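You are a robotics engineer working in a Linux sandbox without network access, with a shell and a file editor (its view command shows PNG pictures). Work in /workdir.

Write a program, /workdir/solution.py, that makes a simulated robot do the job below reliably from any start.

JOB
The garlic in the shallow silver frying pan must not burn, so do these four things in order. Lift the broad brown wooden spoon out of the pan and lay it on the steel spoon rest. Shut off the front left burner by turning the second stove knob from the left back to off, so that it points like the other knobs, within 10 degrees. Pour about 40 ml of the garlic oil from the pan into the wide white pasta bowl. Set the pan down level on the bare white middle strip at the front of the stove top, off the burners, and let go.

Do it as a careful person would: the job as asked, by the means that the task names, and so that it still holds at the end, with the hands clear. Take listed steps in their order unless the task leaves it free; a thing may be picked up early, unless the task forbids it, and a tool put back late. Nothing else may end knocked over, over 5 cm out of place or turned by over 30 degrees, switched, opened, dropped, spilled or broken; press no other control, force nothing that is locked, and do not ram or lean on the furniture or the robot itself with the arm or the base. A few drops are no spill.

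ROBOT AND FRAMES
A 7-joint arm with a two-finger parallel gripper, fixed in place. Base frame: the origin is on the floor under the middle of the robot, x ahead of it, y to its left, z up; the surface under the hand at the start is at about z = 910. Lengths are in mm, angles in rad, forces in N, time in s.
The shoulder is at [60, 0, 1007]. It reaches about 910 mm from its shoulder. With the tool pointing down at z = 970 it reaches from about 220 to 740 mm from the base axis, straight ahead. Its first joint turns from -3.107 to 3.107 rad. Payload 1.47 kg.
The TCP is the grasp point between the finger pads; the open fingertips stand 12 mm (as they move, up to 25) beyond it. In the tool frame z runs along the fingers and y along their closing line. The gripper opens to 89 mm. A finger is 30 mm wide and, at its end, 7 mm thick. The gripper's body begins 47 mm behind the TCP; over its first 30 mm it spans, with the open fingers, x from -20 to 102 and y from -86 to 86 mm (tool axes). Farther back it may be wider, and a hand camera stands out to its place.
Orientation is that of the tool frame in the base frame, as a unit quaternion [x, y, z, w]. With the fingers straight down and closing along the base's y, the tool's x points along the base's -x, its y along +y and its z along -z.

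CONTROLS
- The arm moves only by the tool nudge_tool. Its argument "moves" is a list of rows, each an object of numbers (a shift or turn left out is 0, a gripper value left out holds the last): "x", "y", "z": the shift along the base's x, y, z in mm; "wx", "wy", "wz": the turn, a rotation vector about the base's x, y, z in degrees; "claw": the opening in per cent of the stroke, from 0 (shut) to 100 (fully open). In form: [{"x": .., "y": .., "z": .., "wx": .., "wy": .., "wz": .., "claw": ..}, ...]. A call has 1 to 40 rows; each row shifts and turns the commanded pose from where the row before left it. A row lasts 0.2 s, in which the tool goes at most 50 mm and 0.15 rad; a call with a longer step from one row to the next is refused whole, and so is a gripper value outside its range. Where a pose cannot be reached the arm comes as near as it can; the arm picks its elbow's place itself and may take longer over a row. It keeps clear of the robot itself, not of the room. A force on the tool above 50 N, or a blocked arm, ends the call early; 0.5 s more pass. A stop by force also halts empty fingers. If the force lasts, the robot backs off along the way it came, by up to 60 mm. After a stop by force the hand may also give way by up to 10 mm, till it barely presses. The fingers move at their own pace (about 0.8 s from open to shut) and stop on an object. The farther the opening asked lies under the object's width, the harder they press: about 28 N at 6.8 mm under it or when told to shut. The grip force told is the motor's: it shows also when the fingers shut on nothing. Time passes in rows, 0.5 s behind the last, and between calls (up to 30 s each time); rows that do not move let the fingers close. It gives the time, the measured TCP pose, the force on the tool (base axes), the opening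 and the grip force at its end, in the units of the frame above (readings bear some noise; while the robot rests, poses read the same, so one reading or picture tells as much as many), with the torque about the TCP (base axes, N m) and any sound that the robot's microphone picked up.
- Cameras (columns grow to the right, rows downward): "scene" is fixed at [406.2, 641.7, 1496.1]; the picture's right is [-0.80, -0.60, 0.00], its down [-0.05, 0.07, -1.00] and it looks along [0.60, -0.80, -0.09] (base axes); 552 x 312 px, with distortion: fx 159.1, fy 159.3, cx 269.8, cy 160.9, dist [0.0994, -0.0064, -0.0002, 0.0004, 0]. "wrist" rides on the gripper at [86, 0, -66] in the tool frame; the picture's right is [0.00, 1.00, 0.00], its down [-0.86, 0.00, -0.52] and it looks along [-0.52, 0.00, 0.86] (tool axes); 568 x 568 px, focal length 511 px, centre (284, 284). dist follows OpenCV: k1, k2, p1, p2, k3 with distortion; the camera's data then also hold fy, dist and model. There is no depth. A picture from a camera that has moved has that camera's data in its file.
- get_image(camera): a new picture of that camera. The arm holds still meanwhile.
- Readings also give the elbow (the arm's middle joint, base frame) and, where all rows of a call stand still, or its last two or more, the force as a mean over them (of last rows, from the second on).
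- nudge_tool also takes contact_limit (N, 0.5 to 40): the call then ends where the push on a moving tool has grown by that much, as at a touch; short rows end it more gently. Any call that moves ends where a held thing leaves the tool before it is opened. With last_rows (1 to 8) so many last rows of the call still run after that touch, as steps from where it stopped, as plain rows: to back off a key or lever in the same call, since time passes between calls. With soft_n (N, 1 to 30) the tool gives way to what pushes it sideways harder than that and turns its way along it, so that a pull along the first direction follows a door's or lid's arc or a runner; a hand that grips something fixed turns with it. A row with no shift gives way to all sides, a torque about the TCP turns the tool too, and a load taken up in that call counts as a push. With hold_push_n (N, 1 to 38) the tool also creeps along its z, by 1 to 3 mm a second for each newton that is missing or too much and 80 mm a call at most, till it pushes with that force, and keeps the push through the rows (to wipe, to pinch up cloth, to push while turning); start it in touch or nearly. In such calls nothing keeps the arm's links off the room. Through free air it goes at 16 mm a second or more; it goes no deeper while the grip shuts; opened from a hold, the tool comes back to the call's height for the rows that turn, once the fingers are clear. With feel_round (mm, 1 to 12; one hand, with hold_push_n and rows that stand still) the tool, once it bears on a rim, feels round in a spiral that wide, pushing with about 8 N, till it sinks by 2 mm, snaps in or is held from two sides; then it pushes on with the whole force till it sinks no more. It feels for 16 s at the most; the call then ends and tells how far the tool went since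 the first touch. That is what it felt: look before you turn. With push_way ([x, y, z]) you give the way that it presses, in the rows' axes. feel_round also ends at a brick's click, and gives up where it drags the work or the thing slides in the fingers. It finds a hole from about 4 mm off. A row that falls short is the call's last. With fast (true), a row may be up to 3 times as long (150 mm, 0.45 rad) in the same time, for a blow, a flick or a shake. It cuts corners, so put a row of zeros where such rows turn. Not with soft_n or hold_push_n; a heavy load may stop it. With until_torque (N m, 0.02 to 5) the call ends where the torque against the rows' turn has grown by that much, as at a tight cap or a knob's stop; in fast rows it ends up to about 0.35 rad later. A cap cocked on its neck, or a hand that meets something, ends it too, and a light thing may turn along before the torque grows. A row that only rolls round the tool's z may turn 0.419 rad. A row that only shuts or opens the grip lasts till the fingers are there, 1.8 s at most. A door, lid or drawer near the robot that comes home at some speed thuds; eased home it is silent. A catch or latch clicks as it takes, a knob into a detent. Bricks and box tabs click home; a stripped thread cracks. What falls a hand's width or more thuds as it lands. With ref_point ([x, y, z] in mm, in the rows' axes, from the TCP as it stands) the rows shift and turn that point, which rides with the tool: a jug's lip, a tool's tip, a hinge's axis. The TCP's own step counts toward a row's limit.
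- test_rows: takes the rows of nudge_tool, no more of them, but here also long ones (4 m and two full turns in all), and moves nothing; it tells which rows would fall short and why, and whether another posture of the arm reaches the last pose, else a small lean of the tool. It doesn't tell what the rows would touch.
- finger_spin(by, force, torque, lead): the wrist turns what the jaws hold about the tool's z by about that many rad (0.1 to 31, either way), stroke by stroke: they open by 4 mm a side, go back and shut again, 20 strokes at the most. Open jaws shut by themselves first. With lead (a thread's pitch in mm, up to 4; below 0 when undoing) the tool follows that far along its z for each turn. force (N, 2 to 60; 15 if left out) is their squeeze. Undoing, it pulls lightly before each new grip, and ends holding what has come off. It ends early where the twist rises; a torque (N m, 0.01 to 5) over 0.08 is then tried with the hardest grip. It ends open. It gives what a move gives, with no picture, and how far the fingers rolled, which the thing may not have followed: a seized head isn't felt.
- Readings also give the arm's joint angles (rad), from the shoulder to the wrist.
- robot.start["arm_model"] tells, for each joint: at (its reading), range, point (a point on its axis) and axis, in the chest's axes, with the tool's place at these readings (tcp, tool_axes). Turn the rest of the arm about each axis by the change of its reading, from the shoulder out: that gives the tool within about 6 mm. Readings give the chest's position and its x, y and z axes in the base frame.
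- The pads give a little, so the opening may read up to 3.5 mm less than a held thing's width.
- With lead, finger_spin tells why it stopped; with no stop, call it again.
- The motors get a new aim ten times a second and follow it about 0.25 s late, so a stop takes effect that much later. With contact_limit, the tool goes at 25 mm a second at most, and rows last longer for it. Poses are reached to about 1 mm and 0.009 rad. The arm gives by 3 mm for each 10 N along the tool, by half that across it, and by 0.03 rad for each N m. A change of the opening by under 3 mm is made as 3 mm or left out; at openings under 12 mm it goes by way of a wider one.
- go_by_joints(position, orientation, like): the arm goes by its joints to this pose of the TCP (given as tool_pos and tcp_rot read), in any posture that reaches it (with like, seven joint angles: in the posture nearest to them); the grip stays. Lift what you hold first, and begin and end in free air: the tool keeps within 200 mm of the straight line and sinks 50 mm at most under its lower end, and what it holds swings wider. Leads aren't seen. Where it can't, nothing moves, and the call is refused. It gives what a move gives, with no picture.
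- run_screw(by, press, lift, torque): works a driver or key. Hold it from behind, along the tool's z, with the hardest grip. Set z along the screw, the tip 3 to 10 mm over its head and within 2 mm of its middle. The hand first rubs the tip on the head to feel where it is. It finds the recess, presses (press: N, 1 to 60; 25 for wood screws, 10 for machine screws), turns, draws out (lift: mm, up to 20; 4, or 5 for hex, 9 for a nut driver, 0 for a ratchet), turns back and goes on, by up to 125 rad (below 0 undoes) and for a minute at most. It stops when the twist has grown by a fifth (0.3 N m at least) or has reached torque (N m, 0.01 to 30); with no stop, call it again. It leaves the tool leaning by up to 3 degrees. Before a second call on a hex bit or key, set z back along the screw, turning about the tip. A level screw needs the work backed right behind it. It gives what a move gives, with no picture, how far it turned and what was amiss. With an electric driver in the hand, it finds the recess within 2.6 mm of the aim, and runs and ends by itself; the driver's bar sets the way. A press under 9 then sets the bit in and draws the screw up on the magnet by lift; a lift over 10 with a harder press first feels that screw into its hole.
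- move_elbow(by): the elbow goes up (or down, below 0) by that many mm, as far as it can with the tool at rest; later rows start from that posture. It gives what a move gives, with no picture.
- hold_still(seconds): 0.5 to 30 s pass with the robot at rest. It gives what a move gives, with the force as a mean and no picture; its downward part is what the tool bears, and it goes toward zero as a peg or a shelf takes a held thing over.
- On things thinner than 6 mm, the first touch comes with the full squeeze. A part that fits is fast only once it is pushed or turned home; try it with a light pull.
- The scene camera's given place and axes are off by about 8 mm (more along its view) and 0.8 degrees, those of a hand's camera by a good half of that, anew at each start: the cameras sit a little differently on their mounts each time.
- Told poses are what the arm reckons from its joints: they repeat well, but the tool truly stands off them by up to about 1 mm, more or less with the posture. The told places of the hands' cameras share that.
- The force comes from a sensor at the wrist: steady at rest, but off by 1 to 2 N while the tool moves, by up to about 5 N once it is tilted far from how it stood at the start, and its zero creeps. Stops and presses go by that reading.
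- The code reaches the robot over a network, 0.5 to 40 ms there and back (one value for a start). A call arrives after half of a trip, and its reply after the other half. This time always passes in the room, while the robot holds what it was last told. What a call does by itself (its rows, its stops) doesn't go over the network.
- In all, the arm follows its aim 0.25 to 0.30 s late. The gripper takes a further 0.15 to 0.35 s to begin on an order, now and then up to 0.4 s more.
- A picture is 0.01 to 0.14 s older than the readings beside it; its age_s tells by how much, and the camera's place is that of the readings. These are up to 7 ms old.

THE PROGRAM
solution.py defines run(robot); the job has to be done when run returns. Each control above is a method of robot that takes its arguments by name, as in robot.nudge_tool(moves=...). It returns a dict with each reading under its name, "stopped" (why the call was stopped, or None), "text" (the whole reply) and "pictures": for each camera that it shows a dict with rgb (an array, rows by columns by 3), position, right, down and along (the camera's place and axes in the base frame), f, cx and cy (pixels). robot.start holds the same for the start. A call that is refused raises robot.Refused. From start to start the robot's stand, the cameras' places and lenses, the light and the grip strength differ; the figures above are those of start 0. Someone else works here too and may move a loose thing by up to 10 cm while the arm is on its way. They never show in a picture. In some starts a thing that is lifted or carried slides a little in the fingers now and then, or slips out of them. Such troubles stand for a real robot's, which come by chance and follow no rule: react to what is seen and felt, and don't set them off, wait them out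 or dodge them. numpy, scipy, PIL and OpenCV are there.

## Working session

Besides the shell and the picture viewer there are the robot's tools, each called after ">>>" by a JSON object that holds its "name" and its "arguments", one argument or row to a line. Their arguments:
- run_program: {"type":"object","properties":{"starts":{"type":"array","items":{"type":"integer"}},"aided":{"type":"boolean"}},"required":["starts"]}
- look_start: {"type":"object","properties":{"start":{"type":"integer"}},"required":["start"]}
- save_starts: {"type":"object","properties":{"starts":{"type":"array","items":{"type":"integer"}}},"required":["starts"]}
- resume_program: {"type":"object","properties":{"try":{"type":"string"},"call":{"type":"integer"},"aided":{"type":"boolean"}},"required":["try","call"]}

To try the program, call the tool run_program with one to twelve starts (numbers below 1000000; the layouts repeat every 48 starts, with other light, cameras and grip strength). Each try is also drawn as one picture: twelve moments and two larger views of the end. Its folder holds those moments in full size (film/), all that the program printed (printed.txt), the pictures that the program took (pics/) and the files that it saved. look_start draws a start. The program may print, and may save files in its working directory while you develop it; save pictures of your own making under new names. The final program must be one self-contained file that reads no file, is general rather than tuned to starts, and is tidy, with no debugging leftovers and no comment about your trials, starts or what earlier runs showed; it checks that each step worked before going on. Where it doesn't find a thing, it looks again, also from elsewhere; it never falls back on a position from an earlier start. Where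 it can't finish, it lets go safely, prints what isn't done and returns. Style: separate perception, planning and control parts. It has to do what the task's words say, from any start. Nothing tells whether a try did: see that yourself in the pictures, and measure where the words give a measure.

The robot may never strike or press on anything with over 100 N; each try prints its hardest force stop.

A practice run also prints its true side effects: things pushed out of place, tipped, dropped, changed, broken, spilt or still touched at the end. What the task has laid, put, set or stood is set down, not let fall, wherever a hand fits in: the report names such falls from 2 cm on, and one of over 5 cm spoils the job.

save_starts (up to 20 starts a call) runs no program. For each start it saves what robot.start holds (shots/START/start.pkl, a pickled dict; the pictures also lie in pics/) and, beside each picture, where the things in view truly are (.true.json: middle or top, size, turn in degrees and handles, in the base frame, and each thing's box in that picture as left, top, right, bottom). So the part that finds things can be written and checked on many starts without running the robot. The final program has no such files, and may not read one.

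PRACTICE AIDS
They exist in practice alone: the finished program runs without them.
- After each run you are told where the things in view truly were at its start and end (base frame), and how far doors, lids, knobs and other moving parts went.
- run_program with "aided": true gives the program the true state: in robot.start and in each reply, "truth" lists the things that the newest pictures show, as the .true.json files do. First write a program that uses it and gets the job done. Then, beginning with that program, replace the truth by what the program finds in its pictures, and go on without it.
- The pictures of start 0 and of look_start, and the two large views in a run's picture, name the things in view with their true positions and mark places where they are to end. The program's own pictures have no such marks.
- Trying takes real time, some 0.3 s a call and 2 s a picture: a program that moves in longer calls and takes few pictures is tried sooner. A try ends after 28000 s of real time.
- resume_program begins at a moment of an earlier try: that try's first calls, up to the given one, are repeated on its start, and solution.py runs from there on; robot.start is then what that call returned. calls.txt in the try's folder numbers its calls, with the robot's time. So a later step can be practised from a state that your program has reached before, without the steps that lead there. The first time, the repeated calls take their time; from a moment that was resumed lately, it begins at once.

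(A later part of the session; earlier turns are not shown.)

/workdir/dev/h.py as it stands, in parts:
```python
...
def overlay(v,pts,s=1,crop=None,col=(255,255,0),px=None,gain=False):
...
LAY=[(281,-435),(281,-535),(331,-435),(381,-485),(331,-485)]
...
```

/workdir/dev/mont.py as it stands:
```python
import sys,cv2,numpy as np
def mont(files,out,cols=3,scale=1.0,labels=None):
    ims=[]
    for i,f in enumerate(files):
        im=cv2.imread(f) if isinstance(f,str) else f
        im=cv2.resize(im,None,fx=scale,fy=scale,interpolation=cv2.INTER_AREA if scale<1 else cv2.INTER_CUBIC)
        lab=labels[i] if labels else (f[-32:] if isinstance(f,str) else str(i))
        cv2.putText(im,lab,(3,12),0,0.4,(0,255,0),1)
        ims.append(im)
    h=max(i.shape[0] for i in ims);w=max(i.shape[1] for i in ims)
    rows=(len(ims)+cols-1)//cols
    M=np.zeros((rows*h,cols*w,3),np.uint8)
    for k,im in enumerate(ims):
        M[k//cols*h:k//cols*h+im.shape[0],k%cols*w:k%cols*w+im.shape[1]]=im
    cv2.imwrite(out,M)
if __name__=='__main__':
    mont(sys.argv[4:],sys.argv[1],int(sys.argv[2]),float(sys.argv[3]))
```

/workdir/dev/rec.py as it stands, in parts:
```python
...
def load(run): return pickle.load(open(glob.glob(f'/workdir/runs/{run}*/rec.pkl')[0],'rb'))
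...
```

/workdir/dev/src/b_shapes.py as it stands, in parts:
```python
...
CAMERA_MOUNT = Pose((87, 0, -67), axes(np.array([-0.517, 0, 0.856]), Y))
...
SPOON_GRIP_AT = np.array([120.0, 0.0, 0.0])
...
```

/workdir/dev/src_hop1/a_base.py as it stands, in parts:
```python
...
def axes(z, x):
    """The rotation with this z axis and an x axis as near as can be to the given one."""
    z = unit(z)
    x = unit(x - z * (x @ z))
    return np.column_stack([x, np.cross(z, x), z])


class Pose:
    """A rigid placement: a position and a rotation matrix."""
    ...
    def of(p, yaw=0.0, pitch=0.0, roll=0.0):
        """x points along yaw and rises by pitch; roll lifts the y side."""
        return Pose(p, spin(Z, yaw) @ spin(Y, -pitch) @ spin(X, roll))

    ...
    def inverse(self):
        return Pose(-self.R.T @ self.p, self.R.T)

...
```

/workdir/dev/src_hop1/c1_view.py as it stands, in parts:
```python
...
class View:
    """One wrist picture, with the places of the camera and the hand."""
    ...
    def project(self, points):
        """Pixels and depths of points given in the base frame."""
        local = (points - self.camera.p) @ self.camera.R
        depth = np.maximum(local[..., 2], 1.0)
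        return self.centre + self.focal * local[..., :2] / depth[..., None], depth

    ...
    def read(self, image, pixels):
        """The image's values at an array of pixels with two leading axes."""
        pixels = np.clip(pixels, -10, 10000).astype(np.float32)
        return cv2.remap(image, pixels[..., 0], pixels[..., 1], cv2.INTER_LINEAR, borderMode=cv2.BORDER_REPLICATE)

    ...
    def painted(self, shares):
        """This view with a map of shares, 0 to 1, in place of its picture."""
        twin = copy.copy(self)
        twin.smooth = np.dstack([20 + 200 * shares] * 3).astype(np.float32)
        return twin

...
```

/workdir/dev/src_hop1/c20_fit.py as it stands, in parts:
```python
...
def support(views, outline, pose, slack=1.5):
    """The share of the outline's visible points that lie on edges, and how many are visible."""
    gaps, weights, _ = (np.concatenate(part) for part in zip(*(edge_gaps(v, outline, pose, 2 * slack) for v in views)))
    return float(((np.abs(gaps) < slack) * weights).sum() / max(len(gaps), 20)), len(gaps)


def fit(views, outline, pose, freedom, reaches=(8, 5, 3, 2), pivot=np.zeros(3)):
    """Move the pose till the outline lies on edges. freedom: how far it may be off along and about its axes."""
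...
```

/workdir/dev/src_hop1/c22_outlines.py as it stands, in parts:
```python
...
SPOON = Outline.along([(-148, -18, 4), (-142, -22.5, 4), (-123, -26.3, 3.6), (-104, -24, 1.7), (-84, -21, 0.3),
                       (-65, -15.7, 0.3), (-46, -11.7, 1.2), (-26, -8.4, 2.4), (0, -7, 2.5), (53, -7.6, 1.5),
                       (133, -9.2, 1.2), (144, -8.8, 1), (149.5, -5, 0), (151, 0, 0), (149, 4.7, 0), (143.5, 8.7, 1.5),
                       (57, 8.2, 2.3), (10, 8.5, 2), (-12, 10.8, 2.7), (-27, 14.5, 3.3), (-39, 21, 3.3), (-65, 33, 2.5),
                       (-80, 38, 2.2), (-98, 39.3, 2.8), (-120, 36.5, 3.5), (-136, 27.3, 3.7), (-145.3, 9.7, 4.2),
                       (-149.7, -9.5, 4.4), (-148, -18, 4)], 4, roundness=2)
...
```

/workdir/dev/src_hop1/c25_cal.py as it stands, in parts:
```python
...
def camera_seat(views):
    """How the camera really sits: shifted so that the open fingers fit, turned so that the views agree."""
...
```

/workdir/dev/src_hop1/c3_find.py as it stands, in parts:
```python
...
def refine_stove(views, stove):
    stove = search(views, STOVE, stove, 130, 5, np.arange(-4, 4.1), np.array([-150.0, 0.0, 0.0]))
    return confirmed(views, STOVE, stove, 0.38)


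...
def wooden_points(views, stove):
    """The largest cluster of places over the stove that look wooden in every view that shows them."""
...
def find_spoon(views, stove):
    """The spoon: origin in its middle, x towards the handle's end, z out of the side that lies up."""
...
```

View /tmp/a.png

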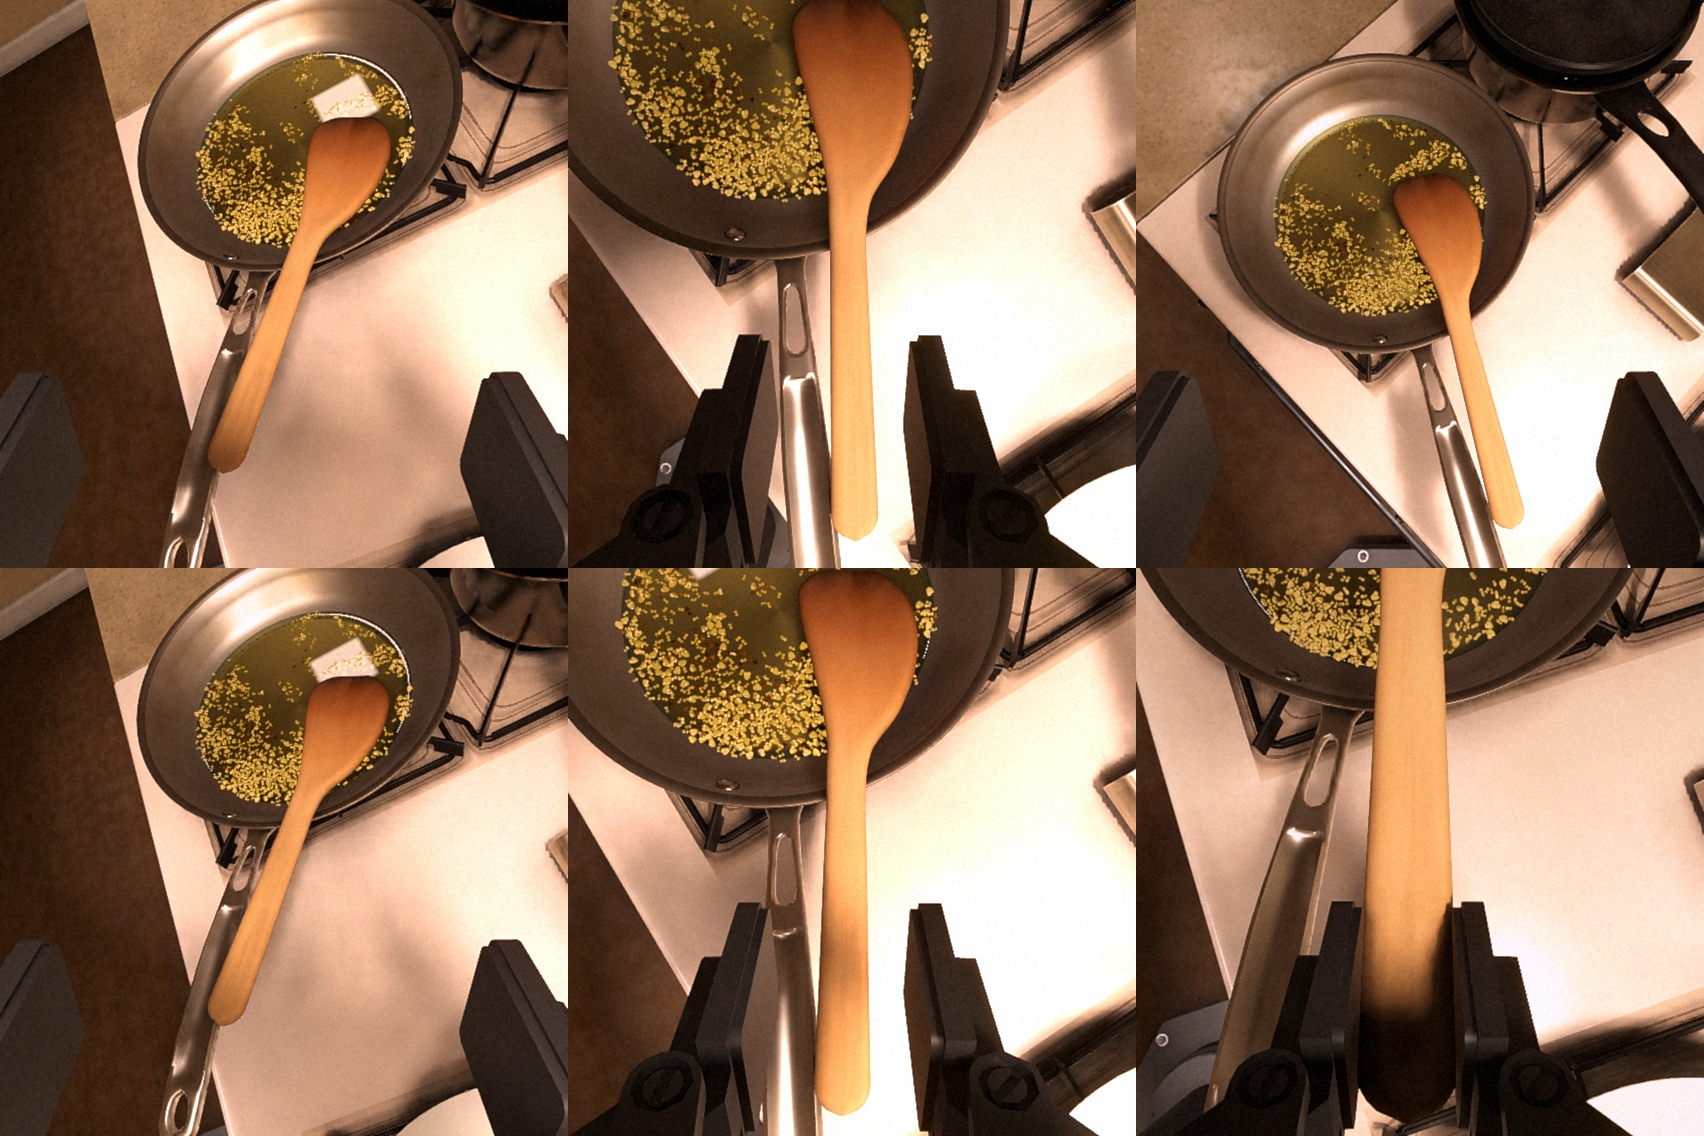

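```bash
cd /workdir/dev; cat src/c1_view.py src/c20_fit.py src/c25_cal.py; cat /workdir/start0/pics/000_wrist.json
```

```text
# ======================================================================== perception: pictures

class View:
    """One wrist picture, with the places of the camera and the hand."""

    def __init__(self, picture, tool, jaw_width, seat):
        self.picture, self.tool, self.jaw_width = picture, tool, jaw_width
        self.rgb = np.ascontiguousarray(picture["rgb"], np.uint8)
        self.told = Pose(picture["position"], np.column_stack([picture[k] for k in ("right", "down", "along")]))
        self.camera = self.told @ seat
        self.focal = picture["f"]
        self.centre = np.array([picture["cx"], picture["cy"]]) - 0.5
        self.smooth = cv2.GaussianBlur(self.rgb.astype(np.float32), (0, 0), 0.8)
        self.clear = self.beside_fingers()

    def beside_fingers(self):
        """Mask of the pixels that the fingers leave free."""
        tip = 25 - 13 * (self.jaw_width / JAW_STROKE) ** 2.5
        profile = ((-1.0, 0), (8, 0), (19, -13), (34, -55), (-1.0, -55))
        clear = np.full(self.rgb.shape[:2], 255, np.uint8)
        for side in (-1, 1):
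            hull = [(x, side * (self.jaw_width / 2 + y), tip + z) for x in (-15, 16) for y, z in profile]
            outline = cv2.convexHull(self.project(self.tool(hull))[0].round().astype(np.int32))
            cv2.fillConvexPoly(clear, outline, 0)
            cv2.polylines(clear, [outline], True, 0, 10)
        return clear

    def project(self, points):
        """Pixels and depths of points given in the base frame."""
        local = (points - self.camera.p) @ self.camera.R
        depth = np.maximum(local[..., 2], 1.0)
        return self.centre + self.focal * local[..., :2] / depth[..., None], depth

    def rays(self, pixels):
        local = np.column_stack([(pixels - self.centre) / self.focal, np.ones(len(pixels))])
        return local @ self.camera.R.T / np.linalg.norm(local, axis=1)[:, None]

    def shows(self, pixels, border=2.0):
        size = np.array(self.rgb.shape[1::-1])
        inside = ((pixels > border) & (pixels < size - 1 - border)).all(-1)
        column, row = np.moveaxis(np.clip(pixels, 0, size - 1).astype(int), -1, 0)
        return inside & (self.clear[row, column] > 0)

    def read(self, image, pixels):
        """The image's values at an array of pixels with two leading axes."""
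        pixels = np.clip(pixels, -10, 10000).astype(np.float32)
        return cv2.remap(image, pixels[..., 0], pixels[..., 1], cv2.INTER_LINEAR, borderMode=cv2.BORDER_REPLICATE)

    def flatten(self, image, plane, xs, ys):
        """The image laid onto a grid in a plane (rows along y), and where it is valid."""
        grid = np.stack(np.meshgrid(xs, ys, [0.0]), -1)[:, :, 0]
        pixels, _ = self.project(plane(grid))
        return self.read(image, pixels), self.shows(pixels)

    def painted(self, shares):
        """This view with a map of shares, 0 to 1, in place of its picture."""
        twin = copy.copy(self)
        twin.smooth = np.dstack([20 + 200 * shares] * 3).astype(np.float32)
        return twin

    def without_wood(self):
        """This view with the wooden pixels, and those next to them, left out."""
        wooden = 255 * (self.wood > 0.5).astype(np.uint8)
        twin = copy.copy(self)
        twin.clear = self.clear & ~cv2.dilate(wooden, np.ones((7, 7), np.uint8))
        vars(twin).pop("edges", None)
        return twin

    def tint(self):
        """Against the picture's own white, in logarithms: red over green, green over blue, and lightness."""
        shade = np.log(self.smooth + 14)
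        samples = shade[::4, ::4][self.smooth[::4, ::4].max(2) < 250]
        whites = samples[samples[:, 1] >= np.percentile(samples[:, 1], 80)]
        red, green, blue = np.moveaxis(shade - np.median(whites, axis=0), 2, 0)
        return red - green, green - blue, green

    def wood(self):
        redness, yellowness, light = self.tint
        margins = yellowness - 0.17 + 0.19 * light, redness - yellowness + 0.27, (light + 1.8) / 3
        return np.clip(0.5 + np.minimum.reduce(margins) / 0.16, 0, 1)

    def oil(self):
        redness, yellowness, _ = self.tint
        return np.clip(0.5 + np.minimum(yellowness - 0.4, yellowness - redness - 0.3) / 0.16, 0, 1)

    def edges(self):
        """Blurred edge directions: two channels that ignore which side is lighter, two that point to it."""
        grey = np.log(self.smooth.mean(2) + 30)
        across, down = (cv2.Sobel(grey, cv2.CV_32F, *order) / 8 for order in ((1, 0), (0, 1)))
        steepness = np.hypot(across, down) + 1e-6
        across, down = across / steepness, down / steepness
        crest = np.maximum(steepness - cv2.GaussianBlur(steepness, (0, 0), 2.5), 0)
        weight = np.tanh(crest / 0.025) * (self.clear > 0)
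        field = np.dstack([across ** 2 - down ** 2, 2 * across * down, across, down]) * weight[..., None]
        field = cv2.GaussianBlur(field, (0, 0), 3.5)
        field[[0, -1]] = field[:, [0, -1]] = 0
        return field


# ======================================================================== perception: outlines

class Outline:
    """Points along a thing's edges, in its own frame. Seen from above, the outside is to their right."""

    def __init__(self, points, tangents, roundness, contrast):
        self.points, self.tangents, self.roundness, self.contrast = points, tangents, roundness, contrast

    @staticmethod
    def along(corners, spacing=5.0, roundness=0.0, contrast=0):
        """roundness is the edge's radius; contrast is 1 if the outside is lighter, -1 if darker, 0 if either."""
        corners = np.asarray(corners, float)
        marks = np.r_[0, np.cumsum(np.linalg.norm(np.diff(corners, axis=0), axis=1))]
        stops = np.linspace(0, marks[-1], max(2, round(marks[-1] / spacing) + 1))
        path = np.column_stack([np.interp(stops, marks, column) for column in corners.T])
        steps = np.diff(path, axis=0)
        same = np.ones(len(steps))
        return Outline((path[1:] + path[:-1]) / 2, steps / np.linalg.norm(steps, axis=1)[:, None],
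                       roundness * same, contrast * same)

    @staticmethod
    def ring(radius, height, spacing=6.0, start=0.0, end=360.0, roundness=0.0, contrast=0):
        count = round(np.radians(end - start) * radius / spacing)
        angles = np.radians(start + (np.arange(count) + 0.5) * (end - start) / count)
        cos, sin, same = np.cos(angles), np.sin(angles), np.ones(count)
        return Outline(np.column_stack([radius * cos, radius * sin, height * same]),
                       np.column_stack([-sin, cos, 0 * same]), roundness * same, contrast * same)

    def __add__(self, other):
        return Outline(*(np.concatenate(both) for both in zip(vars(self).values(), vars(other).values())))

    def mirrored(self):
        """This outline together with its mirror image in y."""
        return self + Outline(self.points * [1, -1, 1], self.tangents * [-1, 1, -1], self.roundness, self.contrast)

    def thinned(self, count):
        return Outline(*(part[::max(1, len(part) // count)] for part in vars(self).values()))

    def seen_from(self, view, pose):
        """Where the edge points should show, their outward directions there, and their depths."""
        pixels, depth = view.project(pose(self.points))
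        ahead = view.project(pose(self.points + self.tangents))[0] - pixels
        outward = ahead[:, ::-1] * [-1, 1] / (np.linalg.norm(ahead, axis=1)[:, None] + 1e-9)
        return pixels + outward * (self.roundness * view.focal / depth)[:, None], outward, depth


def nearest_edges(view, pixels, outward, contrast, reach):
    """How far outward of each pixel the likeliest edge lies, and how strong it is. Soft shadows count little."""
    steps = np.arange(-reach - 4.5, reach + 4.6, 0.5)
    profile = view.read(view.smooth, pixels[:, None] + steps[:, None] * outward[:, None])
    slope = profile[:, 10:-6] - profile[:, 6:-10]
    strength = np.linalg.norm(slope, axis=2) * (slope.sum(2) * contrast[:, None] >= 0)
    before, here, after = strength[:, :-2], strength[:, 1:-1], strength[:, 2:]
    gradual = np.linalg.norm(profile[:, 17:-1] - profile[:, 1:-17], axis=2) / 4
    sharpness = np.clip(2 * (1 - gradual / (here + 1e-6)), 0, 1)
    steps = steps[9:-9]
    relative = sharpness * here / (profile[:, 9:-9].mean(2) + 20)
    merit = ((here >= before) & (here > after)) * np.tanh(relative / 0.5) * np.exp(-(steps / reach) ** 2)
    best = np.arange(len(pixels)), merit.argmax(1)
    between = (before[best] - after[best]) / np.minimum(before[best] - 2 * here[best] + after[best], -1e-6)
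    return steps[best[1]] + 0.25 * np.clip(between, -1, 1), relative[best] * (merit[best] > 0)


def edge_gaps(view, outline, pose, reach):
    """For the visible points: pixels to their edges, weights, and how a small move of the thing changes them."""
    pixels, outward, depth = outline.seen_from(view, pose)
    shown = view.shows(pixels) & (depth > 30)
    if not shown.any():
        return np.zeros(0), np.zeros(0), np.zeros((0, 6))
    pixels, outward, depth = pixels[shown], outward[shown], depth[shown]
    gaps, strength = nearest_edges(view, pixels, outward, outline.contrast[shown], reach)
    slant = (outward * (pixels - view.centre)).sum(1) / view.focal
    push = np.column_stack([outward, -slant]) * (view.focal / depth)[:, None] @ view.camera.R.T @ pose.R
    return gaps, np.clip((strength - 0.04) / 0.08, 0, 1), np.hstack([push, np.cross(outline.points[shown], push)])


def support(views, outline, pose, slack=1.5):
    """The share of the outline's visible points that lie on edges, and how many are visible."""
    gaps, weights, _ = (np.concatenate(part) for part in zip(*(edge_gaps(v, outline, pose, 2 * slack) for v in views)))
    return float(((np.abs(gaps) < slack) * weights).sum() / max(len(gaps), 20)), len(gaps)


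def fit(views, outline, pose, freedom, reaches=(8, 5, 3, 2), pivot=np.zeros(3)):
    """Move the pose till the outline lies on edges. freedom: how far it may be off along and about its axes."""
    freedom = np.r_[freedom[:3], np.radians(freedom[3:])]
    moved = np.zeros(6)
    for reach in reaches:
        gaps, weights, effect = (np.concatenate(part) for part in
                                 zip(*(edge_gaps(view, outline, pose, reach) for view in views)))
        effect[:, 3:] -= np.cross(pivot, effect[:, :3])
        effect *= freedom
        step = np.zeros(6)
        for scale in reach * np.array([0.6, 0.4, 0.3, 0.25, 0.25]):
            trust = weights / (1 + ((gaps - effect @ step) / scale) ** 2) ** 2 / 6
            step = np.linalg.solve(effect.T * trust @ effect + np.eye(6), effect.T @ (trust * gaps) - moved)
        moved += step
        step *= freedom
        pose = pose @ Pose(R=Rotation.from_rotvec(step[3:]).as_matrix()).pinned(pivot, pivot + step[:3])
    return pose


def coverage(views, outline, pose, shifts):
    """For each shift of the pose: how much edge lies under the outline."""
    points = pose(outline.points)
    total = np.zeros(len(shifts))
    for view in views:
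        pixels, outward, _ = outline.seen_from(view, pose)
        moved = view.project(points + shifts[:, None])[0] + (pixels - view.project(points)[0])
        x, y = outward.T
        either = outline.contrast == 0
        wanted = np.column_stack([(x * x - y * y) * either, 2 * x * y * either, outward * outline.contrast[:, None]])
        total += np.einsum("snc,nc->s", view.read(view.edges, moved), wanted)
    return total


def best_of(views, outline, poses):
    return max(poses, key=lambda pose: support(views, outline, pose)[0])


def best_fit(views, outline, guesses, *manner):
    """Of the fits that begin at these guesses, the one with the most support."""
    return best_of(views, outline, [fit(views, outline, guess, *manner) for guess in guesses])


def search(views, outline, guess, radius, step, turns=(0.0,), pivot=np.zeros(3)):
    """The guess, shifted in its own xy plane and turned about its z, where the outline lies best on edges."""
    offsets = np.arange(-radius, radius + 0.1, step)
    shifts = np.stack(np.meshgrid(offsets, offsets, [0.0]), -1).reshape(-1, 3) @ guess.R.T
    poses = [guess.turned(guess.R[:, 2], turn, guess(pivot)) for turn in turns]
    scores = np.array([coverage(views, outline.thinned(50), pose, shifts) for pose in poses])
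    peaks = scores == maximum_filter(scores.reshape(len(poses), len(offsets), -1), 3).reshape(scores.shape)
    turn_of, shift_of = np.unravel_index(np.argsort(-scores * peaks, axis=None)[:5], scores.shape)
    guesses = [poses[turn].shifted(shifts[shift]) for turn, shift in zip(turn_of, shift_of)]
    freedom = (step, step, 0, 0, 0, np.ptp(turns[:2]))
    return best_fit(views, outline, guesses, freedom, (10, 7, 5, 3, 2), pivot)


# ======================================================================== perception: the camera's seat on the hand

def shared_points(views):
    """For pairs of views that look the same way: the pixels of the spots that both show."""
    features = []
    for view in views:
        grey = (255 * np.sqrt(cv2.cvtColor(view.rgb, cv2.COLOR_RGB2GRAY) / 255)).astype(np.uint8)
        spots, marks = cv2.SIFT_create(900, contrastThreshold=0.015).detectAndCompute(grey, view.clear)
        if len(spots) > 2:
            features.append((view, np.array([spot.pt for spot in spots]) - 0.25, marks))
    pairs = []
    for (a, in_a, marks_a), (b, in_b, marks_b) in itertools.combinations(features, 2):
        if a.told.gap_to(b.told)[0] > 30 and a.told.R[:, 2] @ b.told.R[:, 2] > 0.65:
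            good = [best for best, second in cv2.BFMatcher().knnMatch(marks_a, marks_b, k=2)
                    if best.distance < 0.75 * second.distance]
            pairs.append((a, b, in_a[[m.queryIdx for m in good]], in_b[[m.trainIdx for m in good]]))
    return pairs


def ray_misses(a, b, in_a, in_b):
    """By how many pixels the rays of matched spots pass each other."""
    base = unit(b.camera.p - a.camera.p)
    from_a, from_b = np.cross(a.rays(in_a), base), np.cross(b.rays(in_b), base)
    return a.focal * (from_a * b.rays(in_b)).sum(1) / np.sqrt((from_a ** 2 + from_b ** 2).sum(1))


def camera_seat(views):
    """How the camera really sits: shifted so that the open fingers fit, turned so that the views agree."""
    pairs = shared_points(views)
    first = views[0]
    brightest = dict(first.picture, rgb=np.max([view.rgb for view in views], axis=0))
    fingers = View(brightest, first.tool, first.jaw_width, Pose())
    fingers.clear[:] = 255
    pivot = CAMERA_MOUNT.inverse()(np.zeros(3))

    def seat(shift, turn):
        pose = Pose(R=Rotation.from_rotvec(turn / 1000).as_matrix()).pinned(pivot, pivot + shift)
        for view in views + [fingers]:
            view.camera = view.told @ pose
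        return pose

    def misses(turn, shift, pairs):
        seat(shift, turn)
        return np.concatenate([ray_misses(*pair) for pair in pairs] + [turn / 20])

    shift, turn = np.zeros(3), np.zeros(3)
    guesses = [first.tool.shifted(first.told.R @ (right, down, 0))
               for right in range(-12, 13, 4) for down in (-8, 0, 8)]
    for bound, reaches in ((16.0, (32, 20, 10, 5, 3)), (4.0, (8, 4, 2)), (2.0, (4, 2))):
        seen = best_fit([fingers], FINGERS, guesses, (12, 12, 12, 1, 0, 0), reaches)
        guesses = [first.tool]
        shift = shift - (seen.p - first.tool.p) @ first.told.R
        seat(shift, turn)
        near = [np.abs(ray_misses(*pair)) < bound for pair in pairs]
        kept = [(a, b, in_a[keep], in_b[keep]) for (a, b, in_a, in_b), keep in zip(pairs, near)]
        turn = least_squares(misses, turn, args=(shift, kept), loss="cauchy", f_scale=bound / 6).x
    return seat(shift, turn)


{"position": [58.3, -431.0, 1257.7], "right": [0.0004, 1.0, -0.0003], "down": [0.8559, -0.0002, 0.5171], "along": [0.5171, -0.0005, -0.8559], "f": 510.9, "cx": 284.0, "cy": 284.0, "age_s": 0.031}
```

```bash
cd /workdir/dev; cat >> h.py <<'E'
import json
def pics(name,n=None):
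    d=glob.glob(f'/workdir/runs/{name}*')[0]; out=[]
    for f in sorted(glob.glob(d+'/pics/*_wrist.json'))[1:][:n]:
        j=json.load(open(f)); j['rgb']=cv2.imread(f[:-4]+'png')[...,::-1].copy()
        told=Pose(j['position'],np.column_stack([j[k] for k in('right','down','along')]))
        u,_,vt=np.linalg.svd(told.R); told.R=u@vt
        out.append(View(j,told@CAMERA_MOUNT.inverse(),88.8,Pose()))
    return out
E
cat > t81.py <<'E'
from h import *
for n,o in zip(range(140,150),[4,4,4,4,0,1,2,3,4,0]):
    V=pics(f'071_start{n}',7); seat=camera_seat(V); V=[View(v.picture,v.tool,88.8,seat) for v in V]
    S=Pose.of(np.r_[LAY[o],914.]+[0,128,0],90); st=refine_stove(V,S)
    sp=find_spoon(V[2:],st); T=Pose.of(S.p+[88,-145,71],147,22)
    pts=wooden_points(V[2:],st)
    print(n,st.p-S.p,'spoon',S.inverse()(sp.p),'%.1f %.1f %.1f'%(sp.yaw,sp.pitch,sp.lean),'%.2f'%support(V[2:],SPOON,sp)[0],len(pts),S.inverse()(sp(SPOON_GRIP_AT)))
E
python3 t81.py
```

```text
140 [-0.4  1.7  0. ] spoon [-139.7  -90.4   70.7] 147.2 17.4 17.6 0.83 1681 [-77.8   5.9 106.6]
141 [-0.4  1.   0. ] spoon [-140.3  -90.3   70.6] 147.3 17.6 17.6 0.80 1699 [-78.4   6.  106.9]
142 [ 0.2 -1.3  0. ] spoon [-142.1  -91.1   71.4] 147.1 17.6 17.6 0.76 1758 [-80.    5.  107.8]
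143 [-0.3 -0.7  0. ] spoon [-142.3  -90.2   70.7] 147.0 17.5 17.6 0.82 1765 [-79.9   5.8 106.7]
144 [-1.3  0.9  0. ] spoon [-140.6  -89.    70.6] 146.9 17.6 17.7 0.80 1629 [-78.1   6.9 106.8]
145 [-0.9 -0.1  0. ] spoon [-144.2  -98.4   87.6] 145.5 27.8 27.9 0.40 1467 [-84.  -11.  143.5]
146 [ 1.1 -1.1  0. ] spoon [-142.5  -91.3   71.3] 147.0 17.3 17.4 0.82 1694 [-80.    4.8 106.9]
147 [1.1 1.5 0. ] spoon [-139.8  -91.5   71. ] 147.1 17.6 17.6 0.80 1731 [-77.7   4.5 107.2]
148 [6.1 2.8 0. ] spoon [-141.6  -91.6   71.3] 145.7 17.2 17.4 0.67 1694 [-77.    3.1 106.8]
149 [ 0.8 -0.2  0. ] spoon [-141.2  -91.3   71.1] 147.2 17.4 17.5 0.78 1680 [-79.2   4.9 106.9]
```

```bash
cd /workdir/dev; cat > t82.py <<'E'
from h import *
n=145;o=1
V=pics(f'071_start{n}',7); seat=camera_seat(V); V=[View(v.picture,v.tool,88.8,seat) for v in V]
S=Pose.of(np.r_[LAY[o],914.]+[0,128,0],90); st=refine_stove(V,S); V=V[2:]
sp=find_spoon(V,st); pts=wooden_points(V,st)
T=S@Pose.of((-141,-91,71),57.1,17.5)
print(support(V,SPOON,T))
ims=[overlay(v,[sp(SPOON.points)],gain=True) for v in V]+[np.zeros((568,568,3),np.uint8)]
ims2=[cv2.cvtColor((255*v.wood).astype(np.uint8),cv2.COLOR_GRAY2BGR) for v in V]
for v,im in zip(V,ims2):
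    for p in v.project(pts)[0]: cv2.circle(im,(int(p[0]),int(p[1])),0,(0,0,255),-1)
cv2.imwrite('/tmp/a.png',cv2.resize(np.vstack([np.hstack(ims[:5]),np.hstack(ims2)]),None,fx=0.68,fy=0.68,interpolation=cv2.INTER_AREA))
points=pts; middle = points.mean(0)
along = np.linalg.svd(points - middle, full_matrices=False)[2][0]
along *= np.sign((((points - middle) @ along) ** 3).sum())
ends = np.percentile((points - middle) @ along, (0.3, 99.7)); print(ends)
level = Pose.of(middle, Pose(R=axes(Z, along)).yaw, np.degrees(np.arcsin(along[2])))
print(S.inverse()(level.p),level.yaw,level.pitch)
wooden = [view.painted(view.wood) for view in V]
for g in [level @ Pose.of((at, 0, 0), roll=roll) for at in ends + (150, -150) for roll in (0, 180)]:
    f=fit(wooden,SPOON,g,(20, 10, 10, 8, 6, 6), (24, 14, 8, 5, 3)); f2=fit(V, SPOON, f, (2, 2, 2, 3, 1, 1), (3, 2, 2))
    print(S.inverse()(f.p),'%.1f %.1f %.1f'%(f.yaw,f.pitch,f.lean),support(wooden,SPOON,f),support(V,SPOON,f2))
E
python3 t82.py
```

```text
(0.5808282494544983, 586)
[-71.1 144.3]
[-193.8 -156.7   43.7] 144.41318750250915 31.047952187207596
[-144.5  -98.4   87.5] 145.0 27.6 27.7 (0.3742324709892273, 559) (0.3957177400588989, 561)
[-152.6  -98.8   87.1] 143.2 24.4 155.0 (0.3402691251206873, 552) (0.2911492579579622, 554)
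[-196.3 -159.2   32. ] 143.8 27.2 27.8 (0.28370898962020874, 554) (0.22360827028751373, 553)
[-195.9 -163.2   34.2] 143.9 30.3 149.5 (0.25537461546986406, 536) (0.1870916265361845, 536)
```

View /tmp/a.png

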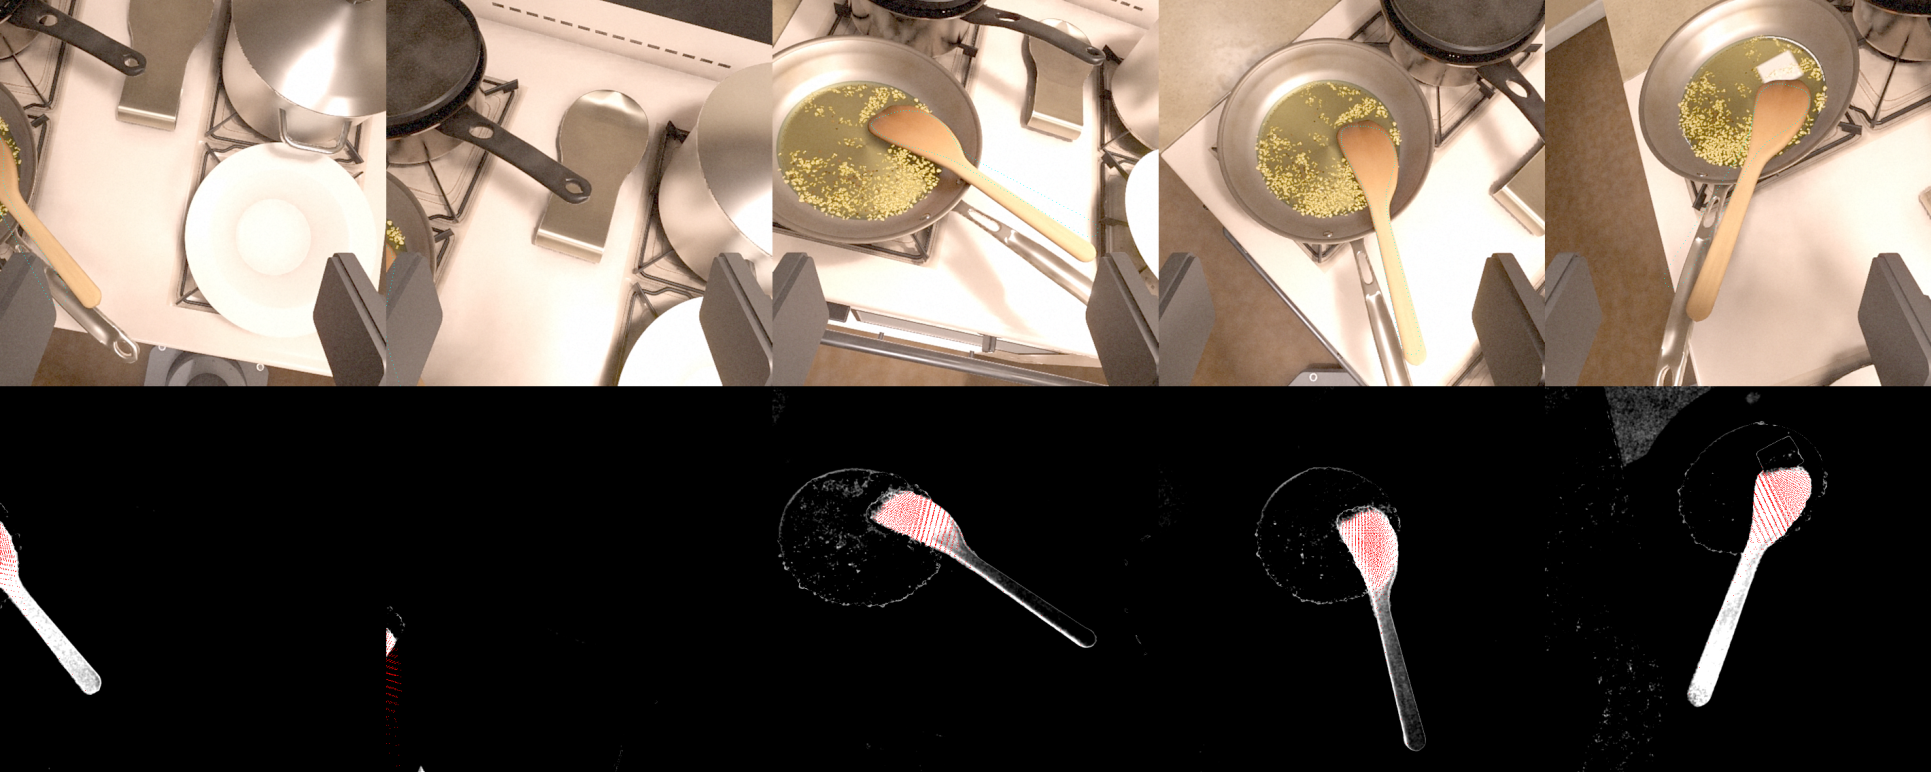

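```bash
cd /workdir/dev; cat > t83.py <<'E'
from h import *
for n,o in zip(range(140,150),[4,4,4,4,0,1,2,3,4,0]):
    V=pics(f'071_start{n}',7); seat=camera_seat(V); V=[View(v.picture,v.tool,88.8,seat) for v in V][2:]
    S=Pose.of(np.r_[LAY[o],914.]+[0,128,0],90)
    T=S@Pose.of((-141,-91,71),57.1,17.5); T=fit(V,SPOON,T,(2,2,2,3,1,1))
    print(n)
    for v in V[2:]:
        px=v.project(T(np.array([[x,0,2] for x in range(20,140,5)])))[0][None]
        r,y,l=(np.median(v.read(t,px)) for t in v.tint)
        g=v.smooth[(v.oil>0.5)&(v.smooth[...,0]>200)]
        print('  ',np.median(v.read(v.smooth,px)[0],0),'red %.2f yel %.2f l %.2f'%(r,y,l),'m %.2f %.2f'%(y-0.17+0.19*l,r-y+0.27),'garlic',np.median(g,0) if len(g) else 0,(g[:,0]>248).sum())
E
python3 t83.py
```

```text
140
   [192.2 143.6  80.4] red 0.20 yel 0.37 l -0.28 m 0.15 0.09 garlic 0 0
   [176.4 130.5  71.9] red 0.18 yel 0.36 l -0.27 m 0.14 0.10 garlic 0 0
   [153.3 109.4  57. ] red 0.20 yel 0.37 l -0.39 m 0.13 0.10 garlic 0 0
141
   [250.6 184.1 103. ] red 0.11 yel 0.32 l 0.01 m 0.15 0.06 garlic [200.2 167.   84.2] 0
   [234.3 171.7  95.7] red 0.10 yel 0.30 l -0.03 m 0.12 0.07 garlic 0 0
   [213.  148.3  79.6] red 0.12 yel 0.32 l -0.07 m 0.13 0.07 garlic [201.7 166.4  79.2] 0
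142
   [254.4 214.3 127. ] red -0.00 yel 0.24 l 0.18 m 0.11 0.03 garlic [204.4 171.5  77.4] 0
   [254.2 216.5 127.7] red -0.01 yel 0.21 l 0.25 m 0.09 0.05 garlic [203.8 171.1  75.6] 0
   [227.7 166.9  89.2] red 0.10 yel 0.32 l -0.05 m 0.14 0.05 garlic [202.2 171.3  80.8] 0
143
   [235.4 170.5  92.6] red 0.14 yel 0.34 l -0.12 m 0.15 0.07 garlic 0 0
   [227.1 164.6  87.8] red 0.10 yel 0.35 l -0.08 m 0.16 0.03 garlic 0 0
   [197.7 135.8  70. ] red 0.15 yel 0.34 l -0.17 m 0.14 0.08 garlic [204.9 169.7  82.2] 0
144
   [197.3 136.7  71.2] red 0.19 yel 0.36 l -0.29 m 0.13 0.11 garlic 0 0
   [196.2 135.5  70.2] red 0.18 yel 0.35 l -0.27 m 0.13 0.10 garlic 0 0
   [156.8 104.3  52.1] red 0.20 yel 0.35 l -0.39 m 0.10 0.12 garlic 0 0
145
   [254.2 228.8 142.6] red -0.15 yel 0.20 l 0.29 m 0.09 -0.08 garlic [219.1 166.   72.2] 12
   [254.2 217.2 135.9] red -0.11 yel 0.21 l 0.28 m 0.09 -0.04 garlic [213.9 162.4  71.9] 0
   [252.7 165.1  93.5] red 0.13 yel 0.31 l 0.03 m 0.14 0.10 garlic [212.6 162.   74.4] 0
146
   [207.9 149.4  80.9] red 0.19 yel 0.38 l -0.28 m 0.15 0.09 garlic 0 0
   [193.6 138.3  74.1] red 0.19 yel 0.36 l -0.27 m 0.14 0.09 garlic 0 0
   [164.8 113.3  58.4] red 0.20 yel 0.38 l -0.38 m 0.14 0.09 garlic 0 0
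147
   [252.3 180.2 100.9] red 0.11 yel 0.31 l 0.01 m 0.14 0.07 garlic [202.3 163.   79.9] 0
   [244.  172.6  95. ] red 0.12 yel 0.30 l 0.01 m 0.13 0.09 garlic 0 0
   [220.5 149.5  79.5] red 0.11 yel 0.32 l -0.07 m 0.14 0.05 garlic [202.5 167.5  80.3] 0
148
   [234.9 172.7  96.2] red 0.13 yel 0.33 l -0.11 m 0.14 0.08 garlic 0 0
   [238.3 174.3  97.1] red 0.11 yel 0.27 l 0.02 m 0.10 0.11 garlic 0 0
   [209.1 146.8  77.9] red 0.13 yel 0.34 l -0.12 m 0.15 0.06 garlic [202.7 167.9  81.8] 0
149
   [210.2 141.   69.6] red 0.19 yel 0.36 l -0.26 m 0.14 0.09 garlic 0 0
   [210.5 140.5  68.2] red 0.18 yel 0.36 l -0.23 m 0.15 0.08 garlic 0 0
   [183.4 119.5  56.5] red 0.19 yel 0.36 l -0.28 m 0.14 0.09 garlic 0 0
```

```bash
cd /workdir/runs; for d in 05[5-9]_* 06*_*; do if [ -f $d/log.txt ]; then a=$(grep -E "oil_in_bowl|next_tilt" $d/log.txt | awk '{printf "%s ", ($2=="next_tilt"?"T":"") $3}'); [ -n "$a" ] && echo "$d $a"; fi; done
```

```text
058_start112 0.0 T36.8 17.4 T39.3 39.8 
058_start113 0.0 T36.8 22.4 T40.2 41.5 
058_start114 0.0 T36.8 24.9 T39.4 39.8 
058_start115 0.0 T36.8 21.2 T39.9 43.2 
058_start116 0.0 T36.8 20.3 T39.6 40.3 
058_start117 0.0 T36.8 22.8 T40.3 40.3 
058_start118 0.0 T36.8 24.1 T40.2 46.9 
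058_start119 0.0 T36.8 27.0 T38.8 36.1 
061_start120 0.0 T36.8 19.1 T40.5 42.7 
061_start121 0.0 T36.8 27.0 T38.6 40.7 
061_start122 0.0 T36.8 24.9 T39.5 39.4 
061_start123 0.0 T36.8 18.7 T39.8 34.9 T39.4 39.0 
061_start124 0.0 T36.8 18.7 T40.8 39.8 
061_start125 0.0 T36.8 23.7 T40.0 39.8 
061_start126 0.0 T36.8 24.5 T39.4 39.0 
061_start127 0.0 T36.8 22.0 T39.8 39.8 
061_start128 0.0 T36.8 27.0 T38.9 39.0 
061_start129 0.0 T36.8 19.5 T39.8 34.0 T39.5 37.8 
061_start130 0.0 T36.8 24.1 T39.2 37.3 
061_start131 0.0 T36.8 20.7 T40.0 39.8 
063_start111 0.0 T36.8 24.5 T39.5 43.2 
063_start113 0.0 T36.8 21.6 T39.7 39.8 
063_start114 0.0 T36.8 26.6 T38.9 32.0 T38.0 39.4 
063_start115 0.0 T36.8 30.7 T38.2 36.1 
063_start121 0.0 T36.8 15.8 T38.5 33.6 T39.3 42.7 
064_start111 0.0 T36.8 23.7 T39.4 39.8 
064_start114 0.0 T36.8 67.2 
064_start121 0.0 T36.8 24.5 T39.1 39.0 
065_start118 0.0 T36.8 28.2 T39.2 39.0 
065_start119 0.0 T36.8 19.9 T39.3 35.7 T38.5 38.6 
065_start132 0.0 T36.8 22.8 T39.4 35.7 T38.6 39.0 
065_start133 0.0 T36.8 23.2 T39.8 37.8 
065_start134 0.0 T36.8 22.0 T39.9 41.9 
065_start135 0.0 T36.8 21.2 T39.9 39.0 
065_start137 0.0 T36.8 22.4 T39.7 40.3 
065_start138 0.0 T36.8 26.1 T39.2 38.2 
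065_start139 0.0 T36.8 23.7 T40.1 39.8 
```

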